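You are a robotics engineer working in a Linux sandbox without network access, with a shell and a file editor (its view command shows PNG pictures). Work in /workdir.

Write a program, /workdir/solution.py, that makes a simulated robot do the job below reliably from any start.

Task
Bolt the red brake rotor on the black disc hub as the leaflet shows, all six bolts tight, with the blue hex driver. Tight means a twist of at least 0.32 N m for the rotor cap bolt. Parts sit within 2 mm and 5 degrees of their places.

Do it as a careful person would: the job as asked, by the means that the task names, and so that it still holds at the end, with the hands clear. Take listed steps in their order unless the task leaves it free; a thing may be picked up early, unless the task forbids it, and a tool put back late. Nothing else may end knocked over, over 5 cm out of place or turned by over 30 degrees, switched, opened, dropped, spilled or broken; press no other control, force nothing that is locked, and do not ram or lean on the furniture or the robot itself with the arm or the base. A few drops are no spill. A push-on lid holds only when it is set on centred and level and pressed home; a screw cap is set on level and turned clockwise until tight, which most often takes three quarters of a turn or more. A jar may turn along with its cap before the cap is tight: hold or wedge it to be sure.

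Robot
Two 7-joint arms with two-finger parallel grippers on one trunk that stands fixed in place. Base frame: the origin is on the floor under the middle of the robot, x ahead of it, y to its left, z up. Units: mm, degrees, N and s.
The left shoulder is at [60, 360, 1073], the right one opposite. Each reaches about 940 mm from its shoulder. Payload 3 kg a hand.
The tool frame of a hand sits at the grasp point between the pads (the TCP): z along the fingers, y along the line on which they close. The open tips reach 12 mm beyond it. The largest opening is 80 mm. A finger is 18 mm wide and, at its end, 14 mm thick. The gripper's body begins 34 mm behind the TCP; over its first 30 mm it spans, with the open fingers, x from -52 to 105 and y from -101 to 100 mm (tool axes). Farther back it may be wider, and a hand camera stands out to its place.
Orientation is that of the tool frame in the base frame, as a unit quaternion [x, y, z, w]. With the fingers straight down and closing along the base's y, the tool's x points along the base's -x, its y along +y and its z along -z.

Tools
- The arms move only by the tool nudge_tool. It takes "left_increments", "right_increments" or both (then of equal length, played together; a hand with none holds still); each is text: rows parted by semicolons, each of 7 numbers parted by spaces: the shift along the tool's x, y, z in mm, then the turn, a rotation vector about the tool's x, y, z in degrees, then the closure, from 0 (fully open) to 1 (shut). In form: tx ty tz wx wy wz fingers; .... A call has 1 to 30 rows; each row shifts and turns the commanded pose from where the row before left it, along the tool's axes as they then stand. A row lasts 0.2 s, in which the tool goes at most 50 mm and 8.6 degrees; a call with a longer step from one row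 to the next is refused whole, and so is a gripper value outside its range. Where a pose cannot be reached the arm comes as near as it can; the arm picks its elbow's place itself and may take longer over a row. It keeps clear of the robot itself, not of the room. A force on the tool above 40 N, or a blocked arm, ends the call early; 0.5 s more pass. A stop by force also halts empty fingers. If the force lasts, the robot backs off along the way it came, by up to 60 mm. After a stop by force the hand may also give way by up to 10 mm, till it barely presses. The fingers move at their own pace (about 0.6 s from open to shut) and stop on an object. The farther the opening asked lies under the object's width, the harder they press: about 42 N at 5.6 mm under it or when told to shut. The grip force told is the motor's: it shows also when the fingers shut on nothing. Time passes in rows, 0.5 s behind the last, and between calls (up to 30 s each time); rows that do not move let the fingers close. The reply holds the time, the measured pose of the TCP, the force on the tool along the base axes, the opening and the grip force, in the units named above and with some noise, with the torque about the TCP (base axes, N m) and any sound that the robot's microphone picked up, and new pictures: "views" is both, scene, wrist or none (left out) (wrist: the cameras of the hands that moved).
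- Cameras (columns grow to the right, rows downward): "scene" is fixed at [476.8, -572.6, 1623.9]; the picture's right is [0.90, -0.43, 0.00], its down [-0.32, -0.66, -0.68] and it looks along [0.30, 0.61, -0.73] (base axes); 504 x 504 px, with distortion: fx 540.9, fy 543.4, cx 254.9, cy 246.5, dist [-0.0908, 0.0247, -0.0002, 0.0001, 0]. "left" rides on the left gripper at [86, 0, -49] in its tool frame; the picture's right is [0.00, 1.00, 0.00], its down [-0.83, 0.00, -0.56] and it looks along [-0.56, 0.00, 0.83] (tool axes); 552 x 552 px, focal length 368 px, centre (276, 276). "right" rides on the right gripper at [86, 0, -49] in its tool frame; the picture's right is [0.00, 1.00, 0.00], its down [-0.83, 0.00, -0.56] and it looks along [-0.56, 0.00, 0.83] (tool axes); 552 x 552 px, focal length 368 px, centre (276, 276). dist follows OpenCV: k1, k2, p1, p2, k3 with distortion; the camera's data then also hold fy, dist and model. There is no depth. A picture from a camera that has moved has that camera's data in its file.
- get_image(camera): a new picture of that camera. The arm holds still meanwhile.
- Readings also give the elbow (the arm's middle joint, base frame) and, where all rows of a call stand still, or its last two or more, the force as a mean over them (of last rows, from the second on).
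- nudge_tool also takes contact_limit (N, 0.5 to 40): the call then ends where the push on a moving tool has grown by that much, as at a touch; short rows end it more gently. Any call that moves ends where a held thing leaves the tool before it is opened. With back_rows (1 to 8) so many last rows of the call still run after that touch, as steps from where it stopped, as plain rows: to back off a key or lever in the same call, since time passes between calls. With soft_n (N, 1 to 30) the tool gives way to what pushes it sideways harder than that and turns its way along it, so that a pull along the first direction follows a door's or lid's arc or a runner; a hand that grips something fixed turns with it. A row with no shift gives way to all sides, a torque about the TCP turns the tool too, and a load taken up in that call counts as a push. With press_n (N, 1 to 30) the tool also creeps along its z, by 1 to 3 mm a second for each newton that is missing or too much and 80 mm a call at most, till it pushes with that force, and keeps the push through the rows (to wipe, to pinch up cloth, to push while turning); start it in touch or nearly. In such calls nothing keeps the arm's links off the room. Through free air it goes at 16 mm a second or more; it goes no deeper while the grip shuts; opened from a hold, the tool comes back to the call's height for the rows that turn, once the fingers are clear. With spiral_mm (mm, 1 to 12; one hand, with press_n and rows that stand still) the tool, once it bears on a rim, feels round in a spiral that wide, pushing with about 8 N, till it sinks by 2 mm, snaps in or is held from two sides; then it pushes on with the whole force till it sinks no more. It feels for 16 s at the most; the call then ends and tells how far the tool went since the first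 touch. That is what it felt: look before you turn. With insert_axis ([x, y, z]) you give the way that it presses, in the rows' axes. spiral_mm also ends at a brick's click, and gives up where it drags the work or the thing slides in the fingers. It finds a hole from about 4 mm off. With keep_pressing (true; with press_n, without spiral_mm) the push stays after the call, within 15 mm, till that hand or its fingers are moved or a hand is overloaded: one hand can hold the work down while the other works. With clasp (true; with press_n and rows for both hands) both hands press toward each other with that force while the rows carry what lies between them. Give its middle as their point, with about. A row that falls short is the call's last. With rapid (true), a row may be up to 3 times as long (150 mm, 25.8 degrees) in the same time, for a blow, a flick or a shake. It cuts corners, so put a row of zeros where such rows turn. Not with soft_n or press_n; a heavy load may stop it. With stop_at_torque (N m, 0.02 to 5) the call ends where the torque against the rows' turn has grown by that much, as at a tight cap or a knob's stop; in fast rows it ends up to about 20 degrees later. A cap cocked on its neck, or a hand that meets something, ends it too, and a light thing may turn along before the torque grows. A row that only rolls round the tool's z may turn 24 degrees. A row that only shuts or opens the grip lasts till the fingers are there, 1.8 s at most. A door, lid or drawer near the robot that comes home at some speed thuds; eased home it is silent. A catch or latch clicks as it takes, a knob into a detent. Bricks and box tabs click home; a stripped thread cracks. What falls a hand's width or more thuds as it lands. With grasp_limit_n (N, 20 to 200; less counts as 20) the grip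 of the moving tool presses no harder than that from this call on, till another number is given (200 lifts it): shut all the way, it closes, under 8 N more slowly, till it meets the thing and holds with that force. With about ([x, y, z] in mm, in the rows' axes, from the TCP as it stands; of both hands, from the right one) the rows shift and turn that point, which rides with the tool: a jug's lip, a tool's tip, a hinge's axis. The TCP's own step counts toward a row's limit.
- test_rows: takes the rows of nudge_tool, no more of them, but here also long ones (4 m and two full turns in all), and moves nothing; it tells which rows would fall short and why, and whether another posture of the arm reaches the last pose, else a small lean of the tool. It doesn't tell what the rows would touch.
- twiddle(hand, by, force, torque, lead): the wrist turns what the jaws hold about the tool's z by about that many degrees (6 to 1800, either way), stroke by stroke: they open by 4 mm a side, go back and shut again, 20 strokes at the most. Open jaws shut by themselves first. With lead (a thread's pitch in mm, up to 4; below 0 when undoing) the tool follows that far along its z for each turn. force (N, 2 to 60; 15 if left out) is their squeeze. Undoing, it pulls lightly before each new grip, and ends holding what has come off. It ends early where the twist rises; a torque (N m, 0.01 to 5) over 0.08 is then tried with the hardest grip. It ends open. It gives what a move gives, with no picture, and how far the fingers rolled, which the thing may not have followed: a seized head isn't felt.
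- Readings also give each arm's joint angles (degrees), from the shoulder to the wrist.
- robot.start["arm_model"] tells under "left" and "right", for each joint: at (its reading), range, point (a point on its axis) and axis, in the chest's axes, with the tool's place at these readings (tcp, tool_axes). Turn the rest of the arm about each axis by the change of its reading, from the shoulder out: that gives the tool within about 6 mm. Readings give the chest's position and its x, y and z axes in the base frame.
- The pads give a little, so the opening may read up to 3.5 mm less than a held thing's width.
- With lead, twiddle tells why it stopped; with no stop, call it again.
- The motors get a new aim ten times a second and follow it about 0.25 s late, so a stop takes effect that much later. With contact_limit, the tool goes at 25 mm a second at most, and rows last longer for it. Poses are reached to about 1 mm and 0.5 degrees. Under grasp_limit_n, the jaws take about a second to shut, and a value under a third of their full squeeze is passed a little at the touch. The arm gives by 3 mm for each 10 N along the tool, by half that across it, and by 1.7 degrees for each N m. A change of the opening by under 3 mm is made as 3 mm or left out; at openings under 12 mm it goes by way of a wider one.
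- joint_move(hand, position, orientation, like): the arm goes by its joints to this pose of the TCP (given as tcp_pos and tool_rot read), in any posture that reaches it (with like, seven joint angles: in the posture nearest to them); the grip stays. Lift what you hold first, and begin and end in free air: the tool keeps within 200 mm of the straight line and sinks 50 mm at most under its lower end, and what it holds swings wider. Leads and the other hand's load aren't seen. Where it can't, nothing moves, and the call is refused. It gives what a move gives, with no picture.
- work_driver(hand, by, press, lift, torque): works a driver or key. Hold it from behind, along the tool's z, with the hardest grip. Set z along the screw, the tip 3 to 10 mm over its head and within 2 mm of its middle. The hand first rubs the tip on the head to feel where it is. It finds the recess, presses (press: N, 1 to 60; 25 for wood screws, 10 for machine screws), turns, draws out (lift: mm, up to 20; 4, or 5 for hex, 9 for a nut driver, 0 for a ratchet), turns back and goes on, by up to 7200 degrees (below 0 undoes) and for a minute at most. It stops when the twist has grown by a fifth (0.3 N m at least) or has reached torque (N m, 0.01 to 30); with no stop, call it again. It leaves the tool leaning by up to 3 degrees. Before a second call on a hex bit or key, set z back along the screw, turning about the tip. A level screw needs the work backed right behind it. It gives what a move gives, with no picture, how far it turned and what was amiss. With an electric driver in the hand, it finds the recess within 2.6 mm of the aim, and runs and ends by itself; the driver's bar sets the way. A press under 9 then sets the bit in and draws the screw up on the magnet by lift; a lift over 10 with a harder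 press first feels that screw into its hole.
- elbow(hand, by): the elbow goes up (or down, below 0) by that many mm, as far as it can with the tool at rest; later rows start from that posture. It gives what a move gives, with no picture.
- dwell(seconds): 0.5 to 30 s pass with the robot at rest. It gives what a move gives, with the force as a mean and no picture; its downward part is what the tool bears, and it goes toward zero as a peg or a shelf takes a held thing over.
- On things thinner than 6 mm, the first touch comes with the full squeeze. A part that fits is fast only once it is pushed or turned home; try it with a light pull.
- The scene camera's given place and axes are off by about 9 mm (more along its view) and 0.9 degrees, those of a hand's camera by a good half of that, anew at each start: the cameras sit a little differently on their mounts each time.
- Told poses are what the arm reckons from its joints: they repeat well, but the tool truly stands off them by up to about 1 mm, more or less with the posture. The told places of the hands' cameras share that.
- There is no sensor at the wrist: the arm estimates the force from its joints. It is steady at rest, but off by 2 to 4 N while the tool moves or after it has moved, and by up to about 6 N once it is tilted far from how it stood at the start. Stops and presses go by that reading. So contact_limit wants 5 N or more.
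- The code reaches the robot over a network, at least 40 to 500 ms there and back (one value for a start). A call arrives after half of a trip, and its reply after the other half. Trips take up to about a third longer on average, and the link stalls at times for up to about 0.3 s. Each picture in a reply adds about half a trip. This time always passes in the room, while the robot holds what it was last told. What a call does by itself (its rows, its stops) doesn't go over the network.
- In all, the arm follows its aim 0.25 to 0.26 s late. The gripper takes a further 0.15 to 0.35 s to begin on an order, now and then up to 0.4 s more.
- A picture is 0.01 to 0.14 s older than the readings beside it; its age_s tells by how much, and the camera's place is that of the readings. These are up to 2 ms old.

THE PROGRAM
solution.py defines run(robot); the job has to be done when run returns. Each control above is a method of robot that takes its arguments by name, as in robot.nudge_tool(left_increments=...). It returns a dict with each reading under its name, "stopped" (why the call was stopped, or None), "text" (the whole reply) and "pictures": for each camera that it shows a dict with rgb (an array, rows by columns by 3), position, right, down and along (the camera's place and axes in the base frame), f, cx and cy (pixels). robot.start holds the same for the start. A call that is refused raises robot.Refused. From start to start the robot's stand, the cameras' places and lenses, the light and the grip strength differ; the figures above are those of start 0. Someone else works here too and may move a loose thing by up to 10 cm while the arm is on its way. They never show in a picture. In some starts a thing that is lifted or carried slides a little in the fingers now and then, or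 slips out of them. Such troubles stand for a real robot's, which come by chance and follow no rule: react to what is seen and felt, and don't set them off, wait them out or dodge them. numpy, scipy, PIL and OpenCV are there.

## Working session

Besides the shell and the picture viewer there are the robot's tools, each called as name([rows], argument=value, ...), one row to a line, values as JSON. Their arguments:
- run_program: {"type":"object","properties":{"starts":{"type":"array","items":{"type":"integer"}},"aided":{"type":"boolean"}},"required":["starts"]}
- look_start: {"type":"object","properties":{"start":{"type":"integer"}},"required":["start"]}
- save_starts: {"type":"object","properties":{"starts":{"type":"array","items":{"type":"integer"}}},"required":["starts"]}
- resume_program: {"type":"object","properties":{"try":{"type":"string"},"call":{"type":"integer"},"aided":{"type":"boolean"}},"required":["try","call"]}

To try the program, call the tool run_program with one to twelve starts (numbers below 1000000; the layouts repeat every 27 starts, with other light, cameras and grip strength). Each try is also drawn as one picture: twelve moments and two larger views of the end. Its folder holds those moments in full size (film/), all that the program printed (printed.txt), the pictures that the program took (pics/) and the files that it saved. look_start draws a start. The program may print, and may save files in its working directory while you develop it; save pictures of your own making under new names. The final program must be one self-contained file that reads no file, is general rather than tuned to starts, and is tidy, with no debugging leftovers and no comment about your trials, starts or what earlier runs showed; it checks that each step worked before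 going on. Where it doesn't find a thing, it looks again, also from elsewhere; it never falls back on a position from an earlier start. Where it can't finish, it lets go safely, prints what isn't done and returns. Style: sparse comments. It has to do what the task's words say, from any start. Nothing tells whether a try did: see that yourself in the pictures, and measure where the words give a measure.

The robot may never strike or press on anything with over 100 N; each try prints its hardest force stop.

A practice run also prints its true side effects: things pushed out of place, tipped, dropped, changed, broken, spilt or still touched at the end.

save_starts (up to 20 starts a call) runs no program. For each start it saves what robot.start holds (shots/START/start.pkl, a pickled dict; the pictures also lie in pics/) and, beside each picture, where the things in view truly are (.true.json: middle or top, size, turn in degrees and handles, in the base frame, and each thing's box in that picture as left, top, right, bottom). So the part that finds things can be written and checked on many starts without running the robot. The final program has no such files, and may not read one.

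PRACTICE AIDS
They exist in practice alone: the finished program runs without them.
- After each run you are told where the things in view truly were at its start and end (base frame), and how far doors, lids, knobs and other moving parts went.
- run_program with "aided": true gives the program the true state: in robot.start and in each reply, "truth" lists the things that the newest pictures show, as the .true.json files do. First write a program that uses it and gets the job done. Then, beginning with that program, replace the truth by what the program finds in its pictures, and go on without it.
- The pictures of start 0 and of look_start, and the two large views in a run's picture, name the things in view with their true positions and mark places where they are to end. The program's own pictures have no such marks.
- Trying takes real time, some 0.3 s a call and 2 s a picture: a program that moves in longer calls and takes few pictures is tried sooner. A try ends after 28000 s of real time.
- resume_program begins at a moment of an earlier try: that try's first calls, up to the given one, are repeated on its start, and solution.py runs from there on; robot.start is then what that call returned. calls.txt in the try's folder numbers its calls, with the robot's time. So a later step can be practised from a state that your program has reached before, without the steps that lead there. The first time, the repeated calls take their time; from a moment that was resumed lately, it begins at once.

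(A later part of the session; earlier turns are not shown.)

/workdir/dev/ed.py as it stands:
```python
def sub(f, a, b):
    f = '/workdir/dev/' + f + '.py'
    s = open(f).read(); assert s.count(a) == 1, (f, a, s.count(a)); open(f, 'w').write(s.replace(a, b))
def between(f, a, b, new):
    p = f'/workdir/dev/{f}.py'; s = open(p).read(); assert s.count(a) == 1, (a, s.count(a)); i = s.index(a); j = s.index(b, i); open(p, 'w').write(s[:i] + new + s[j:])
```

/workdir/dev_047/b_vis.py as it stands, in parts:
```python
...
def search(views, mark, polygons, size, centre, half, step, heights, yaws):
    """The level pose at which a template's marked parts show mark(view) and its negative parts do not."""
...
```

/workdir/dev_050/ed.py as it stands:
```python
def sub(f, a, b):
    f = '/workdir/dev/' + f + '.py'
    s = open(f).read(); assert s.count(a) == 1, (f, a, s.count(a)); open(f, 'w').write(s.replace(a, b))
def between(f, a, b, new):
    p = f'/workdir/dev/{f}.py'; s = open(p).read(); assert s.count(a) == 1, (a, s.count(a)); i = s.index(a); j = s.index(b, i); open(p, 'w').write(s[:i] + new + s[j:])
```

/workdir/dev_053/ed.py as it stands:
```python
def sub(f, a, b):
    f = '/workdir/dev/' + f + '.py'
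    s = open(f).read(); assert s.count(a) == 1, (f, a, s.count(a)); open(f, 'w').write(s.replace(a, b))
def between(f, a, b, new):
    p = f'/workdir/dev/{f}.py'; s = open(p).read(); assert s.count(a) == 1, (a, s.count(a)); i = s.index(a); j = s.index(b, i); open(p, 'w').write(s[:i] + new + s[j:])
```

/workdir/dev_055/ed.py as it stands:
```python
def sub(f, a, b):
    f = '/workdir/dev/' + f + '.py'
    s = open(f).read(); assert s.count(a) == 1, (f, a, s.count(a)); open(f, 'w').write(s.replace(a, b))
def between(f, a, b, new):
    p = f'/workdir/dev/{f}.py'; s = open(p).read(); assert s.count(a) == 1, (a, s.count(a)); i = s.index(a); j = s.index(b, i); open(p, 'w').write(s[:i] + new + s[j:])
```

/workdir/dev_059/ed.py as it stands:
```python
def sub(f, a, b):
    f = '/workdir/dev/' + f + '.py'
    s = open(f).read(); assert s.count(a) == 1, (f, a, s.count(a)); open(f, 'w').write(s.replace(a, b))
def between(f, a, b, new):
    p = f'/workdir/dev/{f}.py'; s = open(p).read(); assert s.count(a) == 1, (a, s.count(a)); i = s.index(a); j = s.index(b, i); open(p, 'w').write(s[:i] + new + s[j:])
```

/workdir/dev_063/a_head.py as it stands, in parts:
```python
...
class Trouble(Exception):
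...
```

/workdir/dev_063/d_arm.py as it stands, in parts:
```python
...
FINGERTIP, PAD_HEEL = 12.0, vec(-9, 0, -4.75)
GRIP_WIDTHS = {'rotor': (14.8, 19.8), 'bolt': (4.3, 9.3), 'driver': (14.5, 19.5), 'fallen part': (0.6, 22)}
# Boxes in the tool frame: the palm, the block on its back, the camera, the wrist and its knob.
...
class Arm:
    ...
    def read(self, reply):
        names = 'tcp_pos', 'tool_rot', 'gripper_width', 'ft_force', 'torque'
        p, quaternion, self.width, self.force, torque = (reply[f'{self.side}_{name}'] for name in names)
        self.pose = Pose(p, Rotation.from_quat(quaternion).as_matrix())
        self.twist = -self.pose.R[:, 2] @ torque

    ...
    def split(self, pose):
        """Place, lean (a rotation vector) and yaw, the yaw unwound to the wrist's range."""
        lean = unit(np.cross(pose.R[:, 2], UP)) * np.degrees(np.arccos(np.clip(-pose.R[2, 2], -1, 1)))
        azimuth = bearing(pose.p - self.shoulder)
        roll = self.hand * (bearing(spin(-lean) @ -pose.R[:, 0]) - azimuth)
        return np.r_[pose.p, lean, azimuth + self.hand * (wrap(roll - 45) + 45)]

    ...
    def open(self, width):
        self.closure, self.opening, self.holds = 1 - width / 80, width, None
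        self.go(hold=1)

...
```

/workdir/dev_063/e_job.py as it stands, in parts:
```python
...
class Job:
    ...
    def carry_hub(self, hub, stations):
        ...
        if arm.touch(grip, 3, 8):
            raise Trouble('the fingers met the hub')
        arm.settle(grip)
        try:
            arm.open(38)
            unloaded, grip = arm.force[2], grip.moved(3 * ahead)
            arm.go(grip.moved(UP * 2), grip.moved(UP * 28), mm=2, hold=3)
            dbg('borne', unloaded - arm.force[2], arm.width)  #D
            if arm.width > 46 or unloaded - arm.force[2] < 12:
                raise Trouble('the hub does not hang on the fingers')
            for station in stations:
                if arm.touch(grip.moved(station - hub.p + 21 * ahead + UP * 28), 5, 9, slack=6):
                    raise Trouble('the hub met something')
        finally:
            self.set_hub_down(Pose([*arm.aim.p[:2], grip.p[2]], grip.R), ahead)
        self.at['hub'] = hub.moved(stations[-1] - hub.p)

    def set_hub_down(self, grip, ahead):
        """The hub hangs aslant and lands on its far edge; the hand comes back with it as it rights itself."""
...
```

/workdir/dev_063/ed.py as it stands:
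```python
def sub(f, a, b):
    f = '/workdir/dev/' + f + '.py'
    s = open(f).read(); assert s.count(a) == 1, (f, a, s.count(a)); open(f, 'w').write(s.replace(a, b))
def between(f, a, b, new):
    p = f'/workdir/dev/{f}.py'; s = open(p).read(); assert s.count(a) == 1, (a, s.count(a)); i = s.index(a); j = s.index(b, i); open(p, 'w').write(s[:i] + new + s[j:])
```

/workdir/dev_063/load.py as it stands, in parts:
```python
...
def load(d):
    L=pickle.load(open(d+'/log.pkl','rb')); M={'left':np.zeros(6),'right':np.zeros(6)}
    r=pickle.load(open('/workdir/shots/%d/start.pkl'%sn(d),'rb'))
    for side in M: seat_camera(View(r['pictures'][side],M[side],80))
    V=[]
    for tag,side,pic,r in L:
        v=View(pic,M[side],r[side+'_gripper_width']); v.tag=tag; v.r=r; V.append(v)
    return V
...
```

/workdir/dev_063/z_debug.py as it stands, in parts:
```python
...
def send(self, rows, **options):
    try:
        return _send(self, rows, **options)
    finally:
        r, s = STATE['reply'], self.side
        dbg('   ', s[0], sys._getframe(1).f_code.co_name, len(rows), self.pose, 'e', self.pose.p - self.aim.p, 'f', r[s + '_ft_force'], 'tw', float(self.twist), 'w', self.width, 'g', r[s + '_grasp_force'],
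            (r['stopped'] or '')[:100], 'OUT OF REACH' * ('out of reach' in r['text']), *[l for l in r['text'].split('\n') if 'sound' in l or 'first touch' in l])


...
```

```bash
cd /workdir && python3 - <<'EOF'
exec(open('/workdir/dev/ed.py').read())
sub('d_arm', """GRIP_WIDTHS = {'rotor': (14.8, 19.8), 'bolt': (4.3, 9.3), 'driver': (14.5, 19.5), 'fallen part': (0.6, 22)}""",
 """GRIP_WIDTHS = {'hub': (30, 46), 'rotor': (14.8, 19.8), 'bolt': (4.3, 9.3), 'driver': (14.5, 19.5),
               'fallen part': (0.6, 22)}""")
sub('e_job', """            if arm.width > 46 or unloaded - arm.force[2] < 12:
                raise Trouble('the hub does not hang on the fingers')
            for station""", """            if arm.width > GRIP_WIDTHS['hub'][1] or unloaded - arm.force[2] < 12:
                raise Trouble('the hub does not hang on the fingers')
            arm.holds = 'hub'
            for station""")
sub('e_job', """        finally:
            self.set_hub_down(""", """        finally:
            arm.holds = None
            self.set_hub_down(""")
EOF
./build.sh
```

```text
1824 solution.py
```

run_program(starts=[224,225,226,227,228,229,230,231,232,233,234,235])

```text
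start 224: the program ran to its end; ended at 1227 s after 615 calls; force stops 0; side effects: none; picture: runs/066_start224/film.png
truly, at the start (base frame, mm): red brake rotor middle [710.0, 190.0, 838.0], turned -70.0 degrees; rotor cap bolt middle [640.0, -80.0, 825.0], turned -90.0 degrees; rotor cap bolt middle [640.0, -108.0, 825.0], turned -90.0 degrees; rotor cap bolt middle [640.0, -136.0, 825.0], turned -90.0 degrees; rotor cap bolt middle [640.0, -164.0, 825.0], turned -90.0 degrees; rotor cap bolt middle [640.0, -192.0, 825.0], turned -90.0 degrees; rotor cap bolt middle [640.0, -220.0, 825.0], turned -90.0 degrees; blue hex driver middle [750.0, -170.0, 871.0], turned -90.0 degrees; black disc hub middle [735.0, 20.0, 877.0], turned -90.0 degrees; rotor job board middle [690.0, 20.0, 824.0], turned -90.0 degrees; green star driver middle [680.0, 479.0, 806.0], turned -90.0 degrees
truly, at the end (base frame, mm): red brake rotor middle [700.0, 36.0, 931.0], turned -91.0 degrees; rotor cap bolt middle [701.0, 58.0, 931.0], turned 56.0 degrees; rotor cap bolt middle [681.0, 48.0, 931.0], turned -82.0 degrees; rotor cap bolt middle [719.0, 45.0, 931.0], turned -70.0 degrees; rotor cap bolt middle [698.0, 14.0, 931.0], turned -9.0 degrees
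truly, parts that move: mountain bike axle turns from 0 (shut) to 360 (open) degrees: -0 at the start, -0 to -0 on the way, -0 at the end
Done: the rotor is on the hub and its six bolts are tight.

start 225: the program ran to its end; ended at 1205 s after 576 calls; force stops 1, the hardest at 40 N; side effects: none; picture: runs/066_start225/film.png
truly, at the start (base frame, mm): red brake rotor middle [710.0, 140.0, 838.0], turned -70.0 degrees; rotor cap bolt middle [640.0, -130.0, 825.0], turned -90.0 degrees; rotor cap bolt middle [640.0, -158.0, 825.0], turned -90.0 degrees; rotor cap bolt middle [640.0, -186.0, 825.0], turned -90.0 degrees; rotor cap bolt middle [640.0, -214.0, 825.0], turned -90.0 degrees; rotor cap bolt middle [640.0, -242.0, 825.0], turned -90.0 degrees; rotor cap bolt middle [640.0, -270.0, 825.0], turned -90.0 degrees; rotor job board middle [690.0, -30.0, 824.0], turned -90.0 degrees; black disc hub middle [735.0, -30.0, 877.0], turned -90.0 degrees; blue hex driver middle [750.0, -220.0, 871.0], turned -90.0 degrees; green star driver middle [680.0, 429.0, 806.0], turned -90.0 degrees
truly, at the end (base frame, mm): red brake rotor middle [738.0, -30.0, 931.0], turned -88.0 degrees; rotor cap bolt middle [718.0, -40.0, 931.0], turned -65.0 degrees; rotor cap bolt middle [756.0, -41.0, 931.0], turned 112.0 degrees; rotor cap bolt middle [739.0, -8.0, 931.0], turned -2.0 degrees; rotor cap bolt middle [719.0, -18.0, 931.0], turned -65.0 degrees; rotor cap bolt middle [757.0, -19.0, 931.0], turned -74.0 degrees; rotor cap bolt middle [737.0, -52.0, 931.0], turned -10.0 degrees; green star driver middle [680.0, 429.0, 806.0], turned -90.0 degrees
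Done: the rotor is on the hub and its six bolts are tight.

start 226: the program ran to its end; ended at 1196 s after 559 calls; force stops 0; side effects: none; picture: runs/066_start226/film.png
truly, at the start (base frame, mm): red brake rotor middle [810.0, 140.0, 838.0], turned -70.0 degrees; rotor cap bolt middle [740.0, -130.0, 825.0], turned -90.0 degrees; rotor cap bolt middle [740.0, -158.0, 825.0], turned -90.0 degrees; rotor cap bolt middle [740.0, -186.0, 825.0], turned -90.0 degrees; rotor cap bolt middle [740.0, -214.0, 825.0], turned -90.0 degrees; rotor cap bolt middle [740.0, -242.0, 825.0], turned -90.0 degrees; rotor cap bolt middle [740.0, -270.0, 825.0], turned -90.0 degrees; green star driver middle [780.0, 429.0, 806.0], turned -90.0 degrees; rotor job board middle [790.0, -30.0, 824.0], turned -90.0 degrees; blue hex driver middle [850.0, -220.0, 871.0], turned -90.0 degrees; black disc hub middle [835.0, -30.0, 877.0], turned -90.0 degrees
truly, at the end (base frame, mm): red brake rotor middle [708.0, -5.0, 931.0], turned -89.0 degrees; rotor cap bolt middle [688.0, -15.0, 931.0], turned 2.0 degrees; rotor cap bolt middle [726.0, -17.0, 931.0], turned -63.0 degrees; rotor cap bolt middle [690.0, 7.0, 931.0], turned -78.0 degrees; rotor cap bolt middle [728.0, 5.0, 931.0], turned -65.0 degrees; rotor cap bolt middle [707.0, -27.0, 931.0], turned -7.0 degrees
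Done: the rotor is on the hub and its six bolts are tight.

start 227: the program ran to its end; ended at 1210 s after 582 calls; force stops 0; side effects: none; picture: runs/066_start227/film.png
truly, at the start (base frame, mm): red brake rotor middle [760.0, 190.0, 838.0], turned -70.0 degrees; rotor cap bolt middle [690.0, -80.0, 825.0], turned -90.0 degrees; rotor cap bolt middle [690.0, -108.0, 825.0], turned -90.0 degrees; rotor cap bolt middle [690.0, -136.0, 825.0], turned -90.0 degrees; rotor cap bolt middle [690.0, -164.0, 825.0], turned -90.0 degrees; rotor cap bolt middle [690.0, -192.0, 825.0], turned -90.0 degrees; rotor cap bolt middle [690.0, -220.0, 825.0], turned -90.0 degrees; blue hex driver middle [800.0, -170.0, 871.0], turned -90.0 degrees; rotor leaflet middle [960.0, -230.0, 933.0], turned -90.0 degrees; black disc hub middle [785.0, 20.0, 877.0], turned -90.0 degrees; rotor job board middle [740.0, 20.0, 824.0], turned -90.0 degrees
truly, at the end (base frame, mm): red brake rotor middle [652.0, 48.0, 931.0], turned -91.0 degrees; rotor cap bolt middle [632.0, 38.0, 931.0], turned 2.0 degrees; rotor cap bolt middle [670.0, 36.0, 931.0], turned -44.0 degrees; rotor cap bolt middle [671.0, 58.0, 931.0], turned -52.0 degrees; rotor cap bolt middle [650.0, 26.0, 931.0], turned -5.0 degrees
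truly, parts that move: mountain bike axle turns from 0 (shut) to 360 (open) degrees: -0 at the start, -0 to -0 on the way, -0 at the end
Done: the rotor is on the hub and its six bolts are tight.

start 228: the program ran to its end; ended at 1581 s after 653 calls; force stops 0; side effects: none; picture: runs/066_start228/film.png
truly, at the start (base frame, mm): red brake rotor middle [660.0, 190.0, 838.0], turned -70.0 degrees; rotor cap bolt middle [590.0, -80.0, 825.0], turned -90.0 degrees; rotor cap bolt middle [590.0, -108.0, 825.0], turned -90.0 degrees; rotor cap bolt middle [590.0, -136.0, 825.0], turned -90.0 degrees; rotor cap bolt middle [590.0, -164.0, 825.0], turned -90.0 degrees; rotor cap bolt middle [590.0, -192.0, 825.0], turned -90.0 degrees; rotor cap bolt middle [590.0, -220.0, 825.0], turned -90.0 degrees; black disc hub middle [685.0, 20.0, 877.0], turned -90.0 degrees; blue hex driver middle [700.0, -170.0, 871.0], turned -90.0 degrees; rotor job board middle [640.0, 20.0, 824.0], turned -90.0 degrees; green star driver middle [630.0, 479.0, 806.0], turned -90.0 degrees; rotor leaflet middle [860.0, -230.0, 933.0], turned -90.0 degrees
truly, at the end (base frame, mm): red brake rotor middle [685.0, 20.0, 931.0], turned -91.0 degrees; rotor cap bolt middle [665.0, 11.0, 931.0], turned 55.0 degrees; rotor cap bolt middle [703.0, 8.0, 931.0], turned -133.0 degrees; rotor cap bolt middle [686.0, 42.0, 931.0], turned -11.0 degrees; rotor cap bolt middle [667.0, 33.0, 931.0], turned -118.0 degrees; rotor cap bolt middle [705.0, 30.0, 931.0], turned -68.0 degrees; rotor cap bolt middle [683.0, -2.0, 931.0], turned -15.0 degrees; green star driver middle [630.0, 479.0, 806.0], turned -90.0 degrees; blue hex driver middle [700.0, -170.0, 871.0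], turned -90.0 degrees
tighten: the driver has slid in the fingers
at call 155 322.5
Done: the rotor is on the hub and its six bolts are tight.

start 229: the program ran to its end; ended at 1278 s after 571 calls; force stops 0; side effects: none; picture: runs/066_start229/film.png
truly, at the start (base frame, mm): red brake rotor middle [710.0, 190.0, 838.0], turned -70.0 degrees; rotor cap bolt middle [640.0, -80.0, 825.0], turned -90.0 degrees; rotor cap bolt middle [640.0, -108.0, 825.0], turned -90.0 degrees; rotor cap bolt middle [640.0, -136.0, 825.0], turned -90.0 degrees; rotor cap bolt middle [640.0, -164.0, 825.0], turned -90.0 degrees; rotor cap bolt middle [640.0, -192.0, 825.0], turned -90.0 degrees; rotor cap bolt middle [640.0, -220.0, 825.0], turned -90.0 degrees; blue hex driver middle [750.0, -170.0, 871.0], turned -90.0 degrees; green star driver middle [680.0, 479.0, 806.0], turned -90.0 degrees; black disc hub middle [735.0, 20.0, 877.0], turned -90.0 degrees; rotor job board middle [690.0, 20.0, 824.0], turned -90.0 degrees
truly, at the end (base frame, mm): red brake rotor middle [698.0, 38.0, 931.0], turned -90.0 degrees; rotor cap bolt middle [699.0, 60.0, 931.0], turned 65.0 degrees; rotor cap bolt middle [679.0, 50.0, 931.0], turned -66.0 degrees; rotor cap bolt middle [718.0, 48.0, 931.0], turned -69.0 degrees; rotor cap bolt middle [697.0, 16.0, 931.0], turned -17.0 degrees; green star driver middle [680.0, 479.0, 806.0], turned -90.0 degrees
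Done: the rotor is on the hub and its six bolts are tight.

start 230: the program ran to its end; ended at 1235 s after 553 calls; force stops 0; side effects: none; picture: runs/066_start230/film.png
truly, at the start (base frame, mm): red brake rotor middle [710.0, 140.0, 838.0], turned -70.0 degrees; rotor cap bolt middle [640.0, -130.0, 825.0], turned -90.0 degrees; rotor cap bolt middle [640.0, -158.0, 825.0], turned -90.0 degrees; rotor cap bolt middle [640.0, -186.0, 825.0], turned -90.0 degrees; rotor cap bolt middle [640.0, -214.0, 825.0], turned -90.0 degrees; rotor cap bolt middle [640.0, -242.0, 825.0], turned -90.0 degrees; rotor cap bolt middle [640.0, -270.0, 825.0], turned -90.0 degrees; blue hex driver middle [750.0, -220.0, 871.0], turned -90.0 degrees; black disc hub middle [735.0, -30.0, 877.0], turned -90.0 degrees; rotor job board middle [690.0, -30.0, 824.0], turned -90.0 degrees; green star driver middle [680.0, 429.0, 806.0], turned -90.0 degrees
truly, at the end (base frame, mm): red brake rotor middle [736.0, -29.0, 931.0], turned -91.0 degrees; rotor cap bolt middle [717.0, -39.0, 931.0], turned 73.0 degrees; rotor cap bolt middle [755.0, -42.0, 931.0], turned -129.0 degrees; rotor cap bolt middle [738.0, -8.0, 931.0], turned -12.0 degrees; rotor cap bolt middle [718.0, -17.0, 931.0], turned -72.0 degrees; rotor cap bolt middle [756.0, -20.0, 931.0], turned -69.0 degrees; rotor cap bolt middle [735.0, -51.0, 931.0], turned -12.0 degrees; green star driver middle [680.0, 429.0, 806.0], turned -90.0 degrees
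Done: the rotor is on the hub and its six bolts are tight.

start 231: the program ran to its end; ended at 1303 s after 550 calls; force stops 0; side effects: none; picture: runs/066_start231/film.png
truly, at the start (base frame, mm): red brake rotor middle [810.0, 140.0, 838.0], turned -70.0 degrees; rotor cap bolt middle [740.0, -130.0, 825.0], turned -90.0 degrees; rotor cap bolt middle [740.0, -158.0, 825.0], turned -90.0 degrees; rotor cap bolt middle [740.0, -186.0, 825.0], turned -90.0 degrees; rotor cap bolt middle [740.0, -214.0, 825.0], turned -90.0 degrees; rotor cap bolt middle [740.0, -242.0, 825.0], turned -90.0 degrees; rotor cap bolt middle [740.0, -270.0, 825.0], turned -90.0 degrees; black disc hub middle [835.0, -30.0, 877.0], turned -90.0 degrees; rotor job board middle [790.0, -30.0, 824.0], turned -90.0 degrees; blue hex driver middle [850.0, -220.0, 871.0], turned -90.0 degrees; green star driver middle [780.0, 429.0, 806.0], turned -90.0 degrees
truly, at the end (base frame, mm): red brake rotor middle [705.0, -1.0, 931.0], turned -92.0 degrees; rotor cap bolt middle [685.0, -11.0, 931.0], turned 4.0 degrees; rotor cap bolt middle [723.0, -14.0, 931.0], turned -18.0 degrees; rotor cap bolt middle [706.0, 20.0, 931.0], turned -128.0 degrees; rotor cap bolt middle [686.0, 11.0, 931.0], turned -72.0 degrees; rotor cap bolt middle [724.0, 8.0, 931.0], turned -68.0 degrees; rotor cap bolt middle [703.0, -24.0, 931.0], turned -5.0 degrees
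Done: the rotor is on the hub and its six bolts are tight.

start 232: the program ran to its end; ended at 1359 s after 623 calls; force stops 0; side effects: none; picture: runs/066_start232/film.png
truly, at the start (base frame, mm): red brake rotor middle [760.0, 190.0, 838.0], turned -70.0 degrees; rotor cap bolt middle [690.0, -80.0, 825.0], turned -90.0 degrees; rotor cap bolt middle [690.0, -108.0, 825.0], turned -90.0 degrees; rotor cap bolt middle [690.0, -136.0, 825.0], turned -90.0 degrees; rotor cap bolt middle [690.0, -164.0, 825.0], turned -90.0 degrees; rotor cap bolt middle [690.0, -192.0, 825.0], turned -90.0 degrees; rotor cap bolt middle [690.0, -220.0, 825.0], turned -90.0 degrees; blue hex driver middle [800.0, -170.0, 871.0], turned -90.0 degrees; rotor leaflet middle [960.0, -230.0, 933.0], turned -90.0 degrees
truly, at the end (base frame, mm): red brake rotor middle [653.0, 49.0, 931.0], turned -91.0 degrees; rotor cap bolt middle [633.0, 39.0, 931.0], turned -6.0 degrees; rotor cap bolt middle [671.0, 36.0, 931.0], turned -55.0 degrees; rotor cap bolt middle [635.0, 61.0, 931.0], turned -84.0 degrees; rotor cap bolt middle [673.0, 58.0, 931.0], turned -71.0 degrees; rotor cap bolt middle [651.0, 27.0, 931.0], turned -11.0 degrees
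truly, parts that move: mountain bike axle turns from 0 (shut) to 360 (open) degrees: -0 at the start, -0 to -0 on the way, -0 at the end
Done: the rotor is on the hub and its six bolts are tight.

start 233: the program ran to its end; ended at 1377 s after 725 calls; force stops 0; side effects: none; picture: runs/066_start233/film.png
truly, at the start (base frame, mm): red brake rotor middle [660.0, 190.0, 838.0], turned -70.0 degrees; rotor cap bolt middle [590.0, -80.0, 825.0], turned -90.0 degrees; rotor cap bolt middle [590.0, -108.0, 825.0], turned -90.0 degrees; rotor cap bolt middle [590.0, -136.0, 825.0], turned -90.0 degrees; rotor cap bolt middle [590.0, -164.0, 825.0], turned -90.0 degrees; rotor cap bolt middle [590.0, -192.0, 825.0], turned -90.0 degrees; rotor cap bolt middle [590.0, -220.0, 825.0], turned -90.0 degrees; blue hex driver middle [700.0, -170.0, 871.0], turned -90.0 degrees; black disc hub middle [685.0, 20.0, 877.0], turned -90.0 degrees; rotor job board middle [640.0, 20.0, 824.0], turned -90.0 degrees; rotor leaflet middle [860.0, -230.0, 933.0], turned -90.0 degrees
truly, at the end (base frame, mm): red brake rotor middle [684.0, 20.0, 931.0], turned -89.0 degrees; rotor cap bolt middle [665.0, 10.0, 931.0], turned 77.0 degrees; rotor cap bolt middle [703.0, 9.0, 931.0], turned -103.0 degrees; rotor cap bolt middle [686.0, 42.0, 931.0], turned -2.0 degrees; rotor cap bolt middle [666.0, 32.0, 931.0], turned -117.0 degrees; rotor cap bolt middle [704.0, 31.0, 931.0], turned -66.0 degrees; rotor cap bolt middle [683.0, -1.0, 931.0], turned -2.0 degrees; green star driver middle [630.0, 479.0, 806.0], turned -90.0 degrees; blue hex driver middle [700.0, -169.0, 871.0], turned -90.0 degrees
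truly, parts that move: mountain bike axle turns from 0 (shut) to 360 (open) degrees: -0 at the start, -0 to -0 on the way, -0 at the end
mount_rotor: the rotor is not in the fingers
at call 53 83.9
mount_rotor: the rotor is not in the fingers
at call 108 164.0
take_driver: the driver is not in the fingers
at call 517 915.8
Done: the rotor is on the hub and its six bolts are tight.

start 234: the program ran to its end; ended at 1191 s after 567 calls; force stops 0; side effects: none; picture: runs/066_start234/film.png
truly, at the start (base frame, mm): red brake rotor middle [710.0, 190.0, 838.0], turned -70.0 degrees; rotor cap bolt middle [640.0, -80.0, 825.0], turned -90.0 degrees; rotor cap bolt middle [640.0, -108.0, 825.0], turned -90.0 degrees; rotor cap bolt middle [640.0, -136.0, 825.0], turned -90.0 degrees; rotor cap bolt middle [640.0, -164.0, 825.0], turned -90.0 degrees; rotor cap bolt middle [640.0, -192.0, 825.0], turned -90.0 degrees; rotor cap bolt middle [640.0, -220.0, 825.0], turned -90.0 degrees; blue hex driver middle [750.0, -170.0, 871.0], turned -90.0 degrees; black disc hub middle [735.0, 20.0, 877.0], turned -90.0 degrees; rotor job board middle [690.0, 20.0, 824.0], turned -90.0 degrees
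truly, at the end (base frame, mm): red brake rotor middle [699.0, 36.0, 931.0], turned -91.0 degrees; rotor cap bolt middle [701.0, 58.0, 931.0], turned 56.0 degrees; rotor cap bolt middle [681.0, 48.0, 931.0], turned -81.0 degrees; rotor cap bolt middle [719.0, 45.0, 931.0], turned -75.0 degrees; rotor cap bolt middle [698.0, 14.0, 931.0], turned -12.0 degrees; green star driver middle [680.0, 479.0, 806.0], turned -90.0 degrees
truly, parts that move: mountain bike axle turns from 0 (shut) to 360 (open) degrees: -0 at the start, -0 to -0 on the way, -0 at the end
Done: the rotor is on the hub and its six bolts are tight.

start 235: the program ran to its end; ended at 1097 s after 540 calls; force stops 0; side effects: none; picture: runs/066_start235/film.png
truly, at the start (base frame, mm): red brake rotor middle [710.0, 140.0, 838.0], turned -70.0 degrees; rotor cap bolt middle [640.0, -130.0, 825.0], turned -90.0 degrees; rotor cap bolt middle [640.0, -158.0, 825.0], turned -90.0 degrees; rotor cap bolt middle [640.0, -186.0, 825.0], turned -90.0 degrees; rotor cap bolt middle [640.0, -214.0, 825.0], turned -90.0 degrees; rotor cap bolt middle [640.0, -242.0, 825.0], turned -90.0 degrees; rotor cap bolt middle [640.0, -270.0, 825.0], turned -90.0 degrees; blue hex driver middle [750.0, -220.0, 871.0], turned -90.0 degrees; black disc hub middle [735.0, -30.0, 877.0], turned -90.0 degrees; rotor job board middle [690.0, -30.0, 824.0], turned -90.0 degrees; green star driver middle [680.0, 429.0, 806.0], turned -90.0 degrees; rotor leaflet middle [910.0, -280.0, 933.0], turned -90.0 degrees
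truly, at the end (base frame, mm): red brake rotor middle [736.0, -31.0, 931.0], turned -90.0 degrees; rotor cap bolt middle [716.0, -40.0, 931.0], turned 69.0 degrees; rotor cap bolt middle [754.0, -43.0, 931.0], turned -133.0 degrees; rotor cap bolt middle [737.0, -8.0, 931.0], turned -10.0 degrees; rotor cap bolt middle [718.0, -18.0, 931.0], turned -120.0 degrees; rotor cap bolt middle [756.0, -21.0, 931.0], turned -72.0 degrees; rotor cap bolt middle [734.0, -52.0, 931.0], turned -12.0 degrees
truly, parts that move: mountain bike axle turns from 0 (shut) to 360 (open) degrees: -0 at the start, -0 to -0 on the way, -0 at the end
Done: the rotor is on the hub and its six bolts are tight.
```

```bash
cd /workdir && for d in runs/066_start*; do echo "--- ${d##*start} heads: $(grep ' head ' $d/trace.txt | sed -E 's/.*\[ *([^]]*)\] (.*)/\1/' | awk '{printf "%.1f ", $3}')"; awk '/stroke/{s=$0; m=0} / roll [0-9]+ /{for(i=1;i<=NF;i++) if($i=="tw"){t=$(i+1); if(t>m)m=t} } /== tighten/{printf "%.2f ", m} END{print ""}' $d/trace.txt; done; grep -n "40 N\|above 40\|overload\|stopped by" runs/066_start225/trace.txt | cut -c1-260 | head
```

```text
--- 224 heads: 5.2 5.2 5.1 5.2 5.2 5.0 
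0.69 0.79 0.61 0.66 0.78 1.05 
--- 225 heads: 5.2 5.3 5.2 5.3 5.1 5.1 
0.54 0.57 0.56 0.58 0.58 0.56 
--- 226 heads: 5.2 5.2 5.2 5.2 5.2 5.2 
0.48 0.27 0.44 0.43 0.44 0.52 
--- 227 heads: 5.4 5.3 5.3 5.3 5.4 5.4 
0.34 0.48 0.56 0.52 0.50 0.44 
--- 228 heads: 5.2 5.2 5.2 5.2 5.2 5.2 
0.63 0.70 0.67 0.73 0.66 0.58 
--- 229 heads: 5.3 5.2 5.3 5.2 5.2 5.4 
0.38 0.40 0.29 0.32 0.36 0.36 
--- 230 heads: 5.1 5.2 5.0 5.2 5.1 5.2 
0.59 0.61 0.71 0.62 0.59 0.57 
--- 231 heads: 5.3 5.2 5.2 5.2 5.2 5.3 
0.43 0.44 0.31 0.60 0.68 0.40 
--- 232 heads: 5.3 5.2 5.3 5.3 5.2 5.3 
0.49 0.58 0.64 0.73 0.59 0.70 
--- 233 heads: 5.3 5.3 5.2 5.3 5.3 5.3 
0.66 0.53 0.62 0.53 0.66 0.49 
--- 234 heads: 5.2 5.2 5.2 5.3 5.2 5.2 
0.74 0.65 0.56 0.62 0.81 0.72 
--- 235 heads: 5.2 5.2 5.2 5.3 5.1 5.2 
1.07 0.92 1.07 1.07 0.92 0.98 
171: 126  213.9     r go 11 <638.60 -213.00 839.90 y139.76 t0.11> e [0. 0. 0.] f [0.00 -0.10 -2.10] tw 0.03 w 13.10 g 0.10 stopped in row 8 (right hand): the force on the tool passed its limit at 40 N (the readings are from 
```

```bash
cd /workdir && grep -E "stopped" runs/066_start225/trace.txt | sed -E 's/.*stopped/stopped/; s/row [0-9]+/row N/' | sort | uniq -c; awk '{for(i=1;i<=NF;i++) if($i=="f"){z=$(i+3); sub(/\]/,"",z); if (z+0>22 || z+0<-22) print}}' runs/066_start225/trace.txt | cut -c1-220
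```

```text
      1 stopped in row N (left hand): the force on the tool changed by as much as was asked; the commanded  
     17 stopped in row N (right hand): the force on the tool changed by as much as was asked; the commanded 
     33 stopped in row N (right hand): the force on the tool changed by as much as was asked; the commanded  
      1 stopped in row N (right hand): the force on the tool passed its limit at 40 N (the readings are from 
      6 stopped in row N (right hand): the torque grew by the amount asked; the commanded pose is now the m 
```

```bash
cd /workdir && awk '$1>=122 && $1<=132' runs/066_start225/trace.txt | cut -c1-200; echo; grep -n "== tighten" runs/066_start229/trace.txt; awk '/== tighten/{n++} n==2' runs/066_start229/trace.txt | tail -22 | cut -c1-200; echo;  awk '/== tighten/{n++} n==1' runs/066_start226/trace.txt | tail -22 | cut -c1-200; grep -n "^126 \|^ *126[:. ]" runs/066_start225/calls.txt | cut -c1-600
```

```text
 122  206.4     r go 1 <755.60 -19.40 972.90 y-152.59 t0.23> e [0.08 0.19 0.07] f [-0.20 -1.10 -2.30] tw 0.17 w 13.10 g 0.00  
 123  210.0     r go 15 <638.60 -214.70 856.40 y139.76 t0.11> e [-1.03 -0.37  0.2 ] f [-1.10 -0.20 -0.20] tw -0.07 w 13.10 g 0.00  
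 124  210.0     look 35 e [-1.03 -0.37  0.2 ] [ 0.09  0.16 -0.16]
 124  210.0 seen rack <639.76 -199.84 827.40 y-0.03 t0.00> 0.80 moved [0.1  0.49 0.  ] tried 0
 124  210.0 seen bolt <639.60 -213.56 832.40 y0.00 t0.00> 0.95 moved [-0.16  0.28  0.  ] tried 0
 125  211.7     r go 4 <638.70 -213.20 843.00 y139.76 t0.11> e [-0.9   0.36 -0.2 ] f [-1.00 -1.50 -0.90] tw 0.15 w 13.10 g 0.10  
 126  213.9     r go 11 <638.60 -213.00 839.90 y139.76 t0.11> e [0. 0. 0.] f [0.00 -0.10 -2.10] tw 0.03 w 13.10 g 0.10 stopped in row 8 (right hand): the force on the tool passed its limit at 40 N (th
 127  215.6     r go 7 <639.70 -213.10 839.80 y139.76 t0.11> e [0. 0. 0.] f [-1.10 -0.60 -0.60] tw -0.01 w 13.10 g 0.00 stopped in row 5 (right hand): the force on the tool changed by as much as was a
 127  215.6 felt [ 0.1   0.46 -0.4 ]
 128  216.4     r go 1 <639.70 -212.90 839.80 y139.76 t0.11> e [ 0.   0.2 -0.8] f [-1.30 -0.10 -1.50] tw -0.01 w 13.10 g 0.00  
 129  217.5     r go 1 <638.70 -212.70 839.70 y139.76 t0.11> e [-1.   0.4 -0.9] f [0.00 -0.10 -0.60] tw -0.04 w 7.40 g 25.90  
 130  218.3     r go 1 <638.70 -212.70 839.70 y139.76 t0.11> e [-1.   0.4 -0.9] f [0.00 -0.10 -0.50] tw -0.04 w 7.40 g 25.90  
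 131  220.0     r go 5 <638.90 -212.80 852.90 y139.76 t0.11> e [-0.8  0.3 -0.7] f [-0.10 0.50 -2.10] tw -0.00 w 7.40 g 25.80  
 131  220.0 ===== take_bolt
 132  223.8     r go 16 <714.60 -16.40 957.70 y147.48 t0.26> e [-0.66  0.49  0.06] f [-0.90 -0.60 -0.80] tw -0.07 w 7.40 g 26.60  

293: 210  425.8 ===== tighten
357: 254  544.6 ===== tighten
420: 297  661.2 ===== tighten
642: 444  971.3 ===== tighten
730: 501 1109.7 ===== tighten
800: 551 1236.7 ===== tighten
 280  611.9     r go 3 <676.80 47.70 1050.60 y38.54 t0.00> e [ 0.37  0.36 -0.5 ] f [-0.30 2.30 -0.10] tw -0.11 w 16.90 g 21.30  
 281  616.8     r roll 18 <679.00 45.90 1044.80 y98.44 t0.26> e [-0.05 -0.63 -6.05] f [-0.70 0.70 6.80] tw -0.10 w 16.90 g 20.30  
 281  616.8 stroke 6.70 6.11 False
 282  620.9     r roll 15 <675.90 47.40 1051.50 y38.28 t0.11> e [-0.71 -0.12 -9.85] f [0.10 1.30 -1.40] tw -0.12 w 16.90 g 21.30  
 283  622.2     r go 3 <676.30 47.10 1050.20 y38.17 t0.11> e [-0.13 -0.24 -0.31] f [-0.40 1.30 -0.40] tw -0.03 w 16.90 g 21.40  
 284  628.9     r roll 30 <681.20 48.00 1044.20 y158.55 t0.16> e [ 0.26  0.04 -6.31] f [-1.50 1.90 4.80] tw -0.06 w 16.90 g 21.00  
 284  628.9 stroke 6.11 5.51 False
 285  632.2     r roll 12 <676.00 47.50 1051.00 y37.81 t0.00> e [ -0.43   0.16 -10.01] f [-0.90 0.60 0.50] tw -0.06 w 16.90 g 20.70  
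 286  633.5     r go 3 <675.90 47.50 1050.80 y38.43 t0.00> e [-0.53  0.16  0.9 ] f [-0.80 1.80 0.00] tw -0.11 w 16.90 g 21.40  
 287  634.9     r go 3 <676.10 47.60 1049.70 y38.43 t0.00> e [-0.33  0.26 -0.2 ] f [-0.40 2.20 -0.80] tw -0.05 w 16.90 g 21.10  
 288  636.2     r go 3 <676.10 47.60 1049.70 y38.43 t0.11> e [-0.33  0.26 -0.2 ] f [-0.30 2.10 -0.80] tw -0.06 w 16.90 g 20.80  
 289  643.1     r roll 30 <681.30 47.70 1043.60 y158.44 t0.16> e [ 0.52 -0.38 -6.2 ] f [-3.50 1.90 6.30] tw -0.06 w 16.90 g 20.90  
 289  643.1 stroke 5.51 4.91 False
 290  646.5     r roll 13 <676.20 47.10 1050.50 y37.92 t0.26> e [-0.06 -0.38 -9.8 ] f [-0.40 2.70 -1.50] tw -0.03 w 16.90 g 20.70  
 291  647.8     r go 3 <676.60 46.80 1049.50 y38.43 t0.26> e [ 0.17 -0.54  0.19] f [-0.90 2.80 -0.20] tw 0.06 w 16.90 g 21.30  
 292  649.1     r go 3 <676.50 46.80 1049.40 y38.43 t0.26> e [ 0.07 -0.54  0.09] f [-0.80 2.80 -0.20] tw 0.07 w 16.90 g 20.90  
 293  650.5     r go 3 <676.50 46.80 1049.40 y38.43 t0.32> e [ 0.07 -0.54  0.09] f [-1.10 3.20 -0.80] tw -0.04 w 16.90 g 20.70  
 294  656.7     r roll 30 <680.50 49.40 1043.00 y-167.83 t0.34> e [0. 0. 0.] f [-1.50 1.70 -0.50] tw 0.17 w 17.50 g 21.20 stopped in row 28 (right hand): the torque grew by the amount asked; the comma
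 294  656.7 stroke 4.91 4.29 True
 295  658.3     r roll 4 <679.80 49.20 1043.00 y-171.40 t0.51> e [-0.73 -0.04 -0.  ] f [0.70 4.90 -0.70] tw 0.29 w 18.10 g 20.40  
 296  659.6     r roll 3 <680.20 49.70 1042.90 y-160.77 t0.36> e [-0.21 -0.03 -0.1 ] f [-0.30 2.10 -1.10] tw 0.06 w 16.90 g 20.50  
 297  661.2     r go 4 <680.40 49.90 1050.70 y-160.89 t0.36> e [ 0.2  0.2 -0.2] f [-0.10 1.70 -1.40] tw -0.15 w 16.90 g 21.30  

 242  484.4     r go 3 <726.40 5.70 1054.80 y33.61 t0.11> e [-0.27  0.64  1.  ] f [0.00 1.60 0.30] tw -0.19 w 16.90 g 28.20  
 243  485.7     r go 3 <726.40 5.70 1054.80 y33.61 t0.11> e [-0.27  0.64  1.  ] f [0.00 1.60 0.30] tw -0.19 w 16.90 g 27.80  
 244  487.0     r go 3 <726.60 5.60 1054.00 y33.61 t0.11> e [-0.07  0.54  0.2 ] f [0.20 1.30 0.20] tw -0.15 w 16.90 g 27.80  
 245  493.6     r roll 30 <726.00 4.30 1047.80 y153.65 t0.26> e [ 0.25 -0.86 -6.1 ] f [0.00 -0.40 7.00] tw -0.15 w 16.90 g 28.20  
 245  493.6 stroke 6.21 5.91 False
 246  497.3     r roll 13 <727.20 5.00 1054.10 y33.94 t0.26> e [  0.57  -0.34 -10.3 ] f [-0.40 1.40 -2.00] tw -0.16 w 16.90 g 28.30  
 247  498.5     r go 3 <727.20 5.20 1053.40 y33.83 t0.26> e [ 0.53  0.14 -0.1 ] f [-0.50 1.30 -1.70] tw -0.08 w 16.90 g 27.20  
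 248  499.9     r go 3 <726.90 4.90 1053.90 y33.83 t0.26> e [ 0.23 -0.16  0.4 ] f [0.10 1.00 -2.10] tw -0.13 w 16.90 g 27.50  
 249  507.3     r roll 30 <725.90 4.40 1047.10 y153.76 t0.26> e [ 0.11 -0.49 -6.4 ] f [0.60 0.20 5.40] tw -0.17 w 16.90 g 28.10  
 249  507.3 stroke 5.91 5.21 False
 250  510.4     r roll 12 <726.30 4.50 1052.50 y32.99 t0.11> e [ -0.37  -0.56 -11.5 ] f [0.40 1.00 -2.70] tw -0.13 w 16.90 g 28.30  
 251  511.6     r go 3 <726.30 4.40 1053.10 y33.97 t0.11> e [-0.37 -0.66  0.3 ] f [-0.30 0.70 -1.20] tw -0.24 w 16.90 g 27.60  
 252  512.9     r go 3 <726.30 4.40 1053.00 y33.97 t0.11> e [-0.37 -0.66  0.2 ] f [-0.40 0.70 -1.20] tw -0.24 w 16.90 g 28.00  
 253  514.1     r go 3 <726.30 4.40 1052.90 y33.46 t0.11> e [-0.37 -0.66  0.1 ] f [-0.30 0.60 -1.30] tw -0.24 w 16.90 g 27.90  
 254  523.0     r roll 30 <726.00 4.30 1046.60 y-152.46 t0.36> e [0. 0. 0.] f [-0.80 0.40 0.20] tw -0.06 w 16.90 g 27.90 stopped in row 25 (right hand): the torque grew by the amount asked; the comman
 254  523.0 stroke 5.21 4.71 True
 255  524.4     r roll 4 <725.80 4.30 1046.60 y-155.76 t0.47> e [-0.18 -0.03  0.  ] f [-0.90 0.20 -1.40] tw 0.21 w 16.90 g 27.50  
 256  525.9     r roll 4 <725.70 4.30 1046.60 y-159.02 t0.46> e [-0.27 -0.05  0.  ] f [-1.00 0.30 -1.80] tw 0.24 w 16.90 g 27.80  
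 257  527.3     r roll 4 <725.90 4.50 1046.60 y-162.75 t0.46> e [-0.05  0.12  0.  ] f [-0.90 0.10 -1.50] tw 0.27 w 16.90 g 27.90  
 258  528.8     r roll 4 <725.80 4.40 1046.60 y-166.22 t0.46> e [-0.14 -0.01  0.  ] f [-0.90 -0.20 -1.50] tw 0.27 w 17.30 g 28.30  
 259  530.2     r roll 3 <725.90 4.40 1046.70 y-155.29 t0.36> e [-0.09  0.08  0.1 ] f [0.00 0.60 -2.50] tw -0.26 w 16.90 g 27.70  
 260  531.9     r go 5 <725.70 4.10 1054.60 y-155.18 t0.36> e [-0.2 -0.3 -0.1] f [0.30 -0.50 -3.20] tw -0.41 w 16.90 g 27.80  
126:126 213.9 s nudge_tool
```

```bash
cd /workdir && cat > dev/t110.py <<'EOF'
import glob, re, sys, numpy as np
rows=[]
for d in sorted(glob.glob('runs/0[3-9]*_start*')):
    try: L=open(d+'/trace.txt').read().split('\n')
    except: continue
    def val(l):
        m=re.search(r'tw (\S+) w (\S+) g (\S+)',l); return tuple(map(float,m.groups())) if m else None
    res=[]
    for i,l in enumerate(L):
        if '===== tighten' in l:
            j=max(k for k in range(i) if ' stroke ' in L[k])
            prev=[k for k in range(j) if ' stroke ' in L[k] and 'False' in L[k]][-3:]
            rest=[val(L[k-1])[0] for k in prev if val(L[k-1])]
            seq=[val(x) for x in L[j-1:i] if val(x) and ' roll ' in x]
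            if not rest or not seq: continue
            g=np.median([val(L[k-1])[2] for k in prev if val(L[k-1])])
            res.append((g,max(s[0] for s in seq)-np.median(rest),max(s[1] for s in seq)-val(L[prev[-1]-1])[1]))
    if res: rows.append((np.median([r[0] for r in res]),d,res))
for g,d,res in sorted(rows)[:int(sys.argv[1])]:
    print('%5.1f'%g,d[5:],' '.join('%.2f(%.1f)'%r[1:] for r in res))
print(len(rows), np.percentile([r[0] for r in rows],[0,5,25,50,75,100]))
EOF
python3 dev/t110.py 25; python3 - <<'EOF'
import pickle,glob
for f in sorted(glob.glob('/workdir/runs/063_start160/v*.pkl'))[-20:]:
    t=pickle.load(open(f,'rb'))['truth']
    b=[x for x in t if 'bolt' in x['name']]
    if b: print(b[0]); break
EOF
```

```text
 20.1 046_start168 0.41(0.5) 0.34(0.8) 0.50(0.5) 0.45(0.8) 0.56(0.5) 0.46(0.5)
 20.9 056_start201 0.35(0.3) 0.42(1.0) 0.26(0.3) 0.43(1.4) 0.60(1.0) 0.45(1.0)
 20.9 066_start229 0.48(0.6) 0.47(1.0) 0.35(1.2) 0.39(0.5) 0.45(0.6) 0.43(0.7)
 21.0 033_start130 0.62(0.4) 0.43(1.4) 0.45(0.6) 0.57(0.3) 0.43(0.4) 0.56(0.3)
 21.0 046_start165 0.37(0.3) 0.61(0.7) 0.48(0.3) 0.37(0.7) 0.42(0.7) 0.38(0.3)
 21.1 059_start221 0.49(0.7) 0.47(0.7) 0.57(0.5) 0.58(0.9) 0.54(0.5) 0.44(0.5)
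 21.9 066_start233 0.58(0.5) 0.54(0.3) 0.48(0.3) 0.41(0.5) 0.51(0.8) 0.34(0.5)
 22.9 066_start227 0.33(0.7) 0.47(0.7) 0.56(0.4) 0.39(0.7) 0.45(0.4) 0.45(0.4)
 23.0 033_start133 0.58(0.4) 0.45(0.4) 0.70(0.4) 0.73(0.4) 0.45(0.8) 0.55(0.4)
 23.0 050_start172 0.40(0.7) 0.43(0.3) 0.40(0.3) 0.53(0.3) 0.51(0.7) 0.57(0.9)
 23.9 059_start213 0.49(0.4) 0.59(1.1) 0.43(0.4) 0.57(0.4) 0.40(0.4) 0.57(0.4)
 23.9 056_start202 0.51(0.4) 0.58(0.4) 0.58(0.4) 0.54(0.7) 0.46(0.7) 0.48(0.4)
 23.9 046_start162 0.53(0.5) 0.58(0.5) 0.49(0.8) 0.57(0.5) 0.49(0.5) 0.61(0.5)
 24.0 059_start218 0.58(0.4) 0.30(0.4) 0.49(0.8) 0.36(0.4) 0.55(0.4) 0.44(0.4)
 24.9 055_start184 0.55(0.5) 0.55(0.5) 0.70(0.5) 0.50(0.8) 0.49(0.8) 0.64(0.8)
 25.1 059_start222 0.50(0.5) 0.62(0.3) 0.41(0.5) 0.91(0.5) 0.37(0.5) 0.28(0.3)
 25.7 066_start225 0.47(0.6) 0.50(0.4) 0.50(0.4) 0.53(0.6) 0.61(0.4) 0.54(0.6)
 25.9 056_start207 0.60(0.3) 0.58(0.3) 0.51(0.6) 0.63(0.3) 0.38(0.6) 0.58(0.6)
 26.9 056_start206 0.43(0.4) 0.51(0.3) 0.35(0.4) 0.54(0.4) 0.44(0.4) 0.43(0.4)
 27.1 056_start210 0.43(0.3) 0.50(0.7) 0.39(0.3) 0.54(0.5) 0.52(0.5) 0.52(0.3)
 27.9 066_start226 0.56(0.4) 0.42(0.4) 0.48(0.4) 0.59(0.4) 0.59(0.4) 0.56(0.4)
 27.9 032_start121 0.52(0.3) 0.64(0.3) 0.55(0.6) 0.54(0.6) 0.55(0.3) 0.58(0.6)
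 28.0 050_start173 0.66(0.4) 0.61(0.4) 0.75(0.8) 0.70(0.0) 0.59(0.4) 0.65(0.4)
 28.1 041_start143 0.60(0.3) 0.63(0.3) 0.69(0.3) 0.62(0.3) 0.58(0.3) 0.52(0.3)
 28.1 066_start231 0.59(0.5) 0.51(0.5) 0.50(0.5) 0.61(0.5) 0.70(0.7) 0.47(0.5)
70 [20.1    21.     26.2    32.575  38.9375 45.2   ]
{'name': 'rotor cap bolt', 'centre': [740.0, -130.0, 825.0], 'size': [8.0, 8.0, 13.0], 'yaw': -90.0, 'tilt': 0, 'foot_top_z': [819.0, 832.0]}
```

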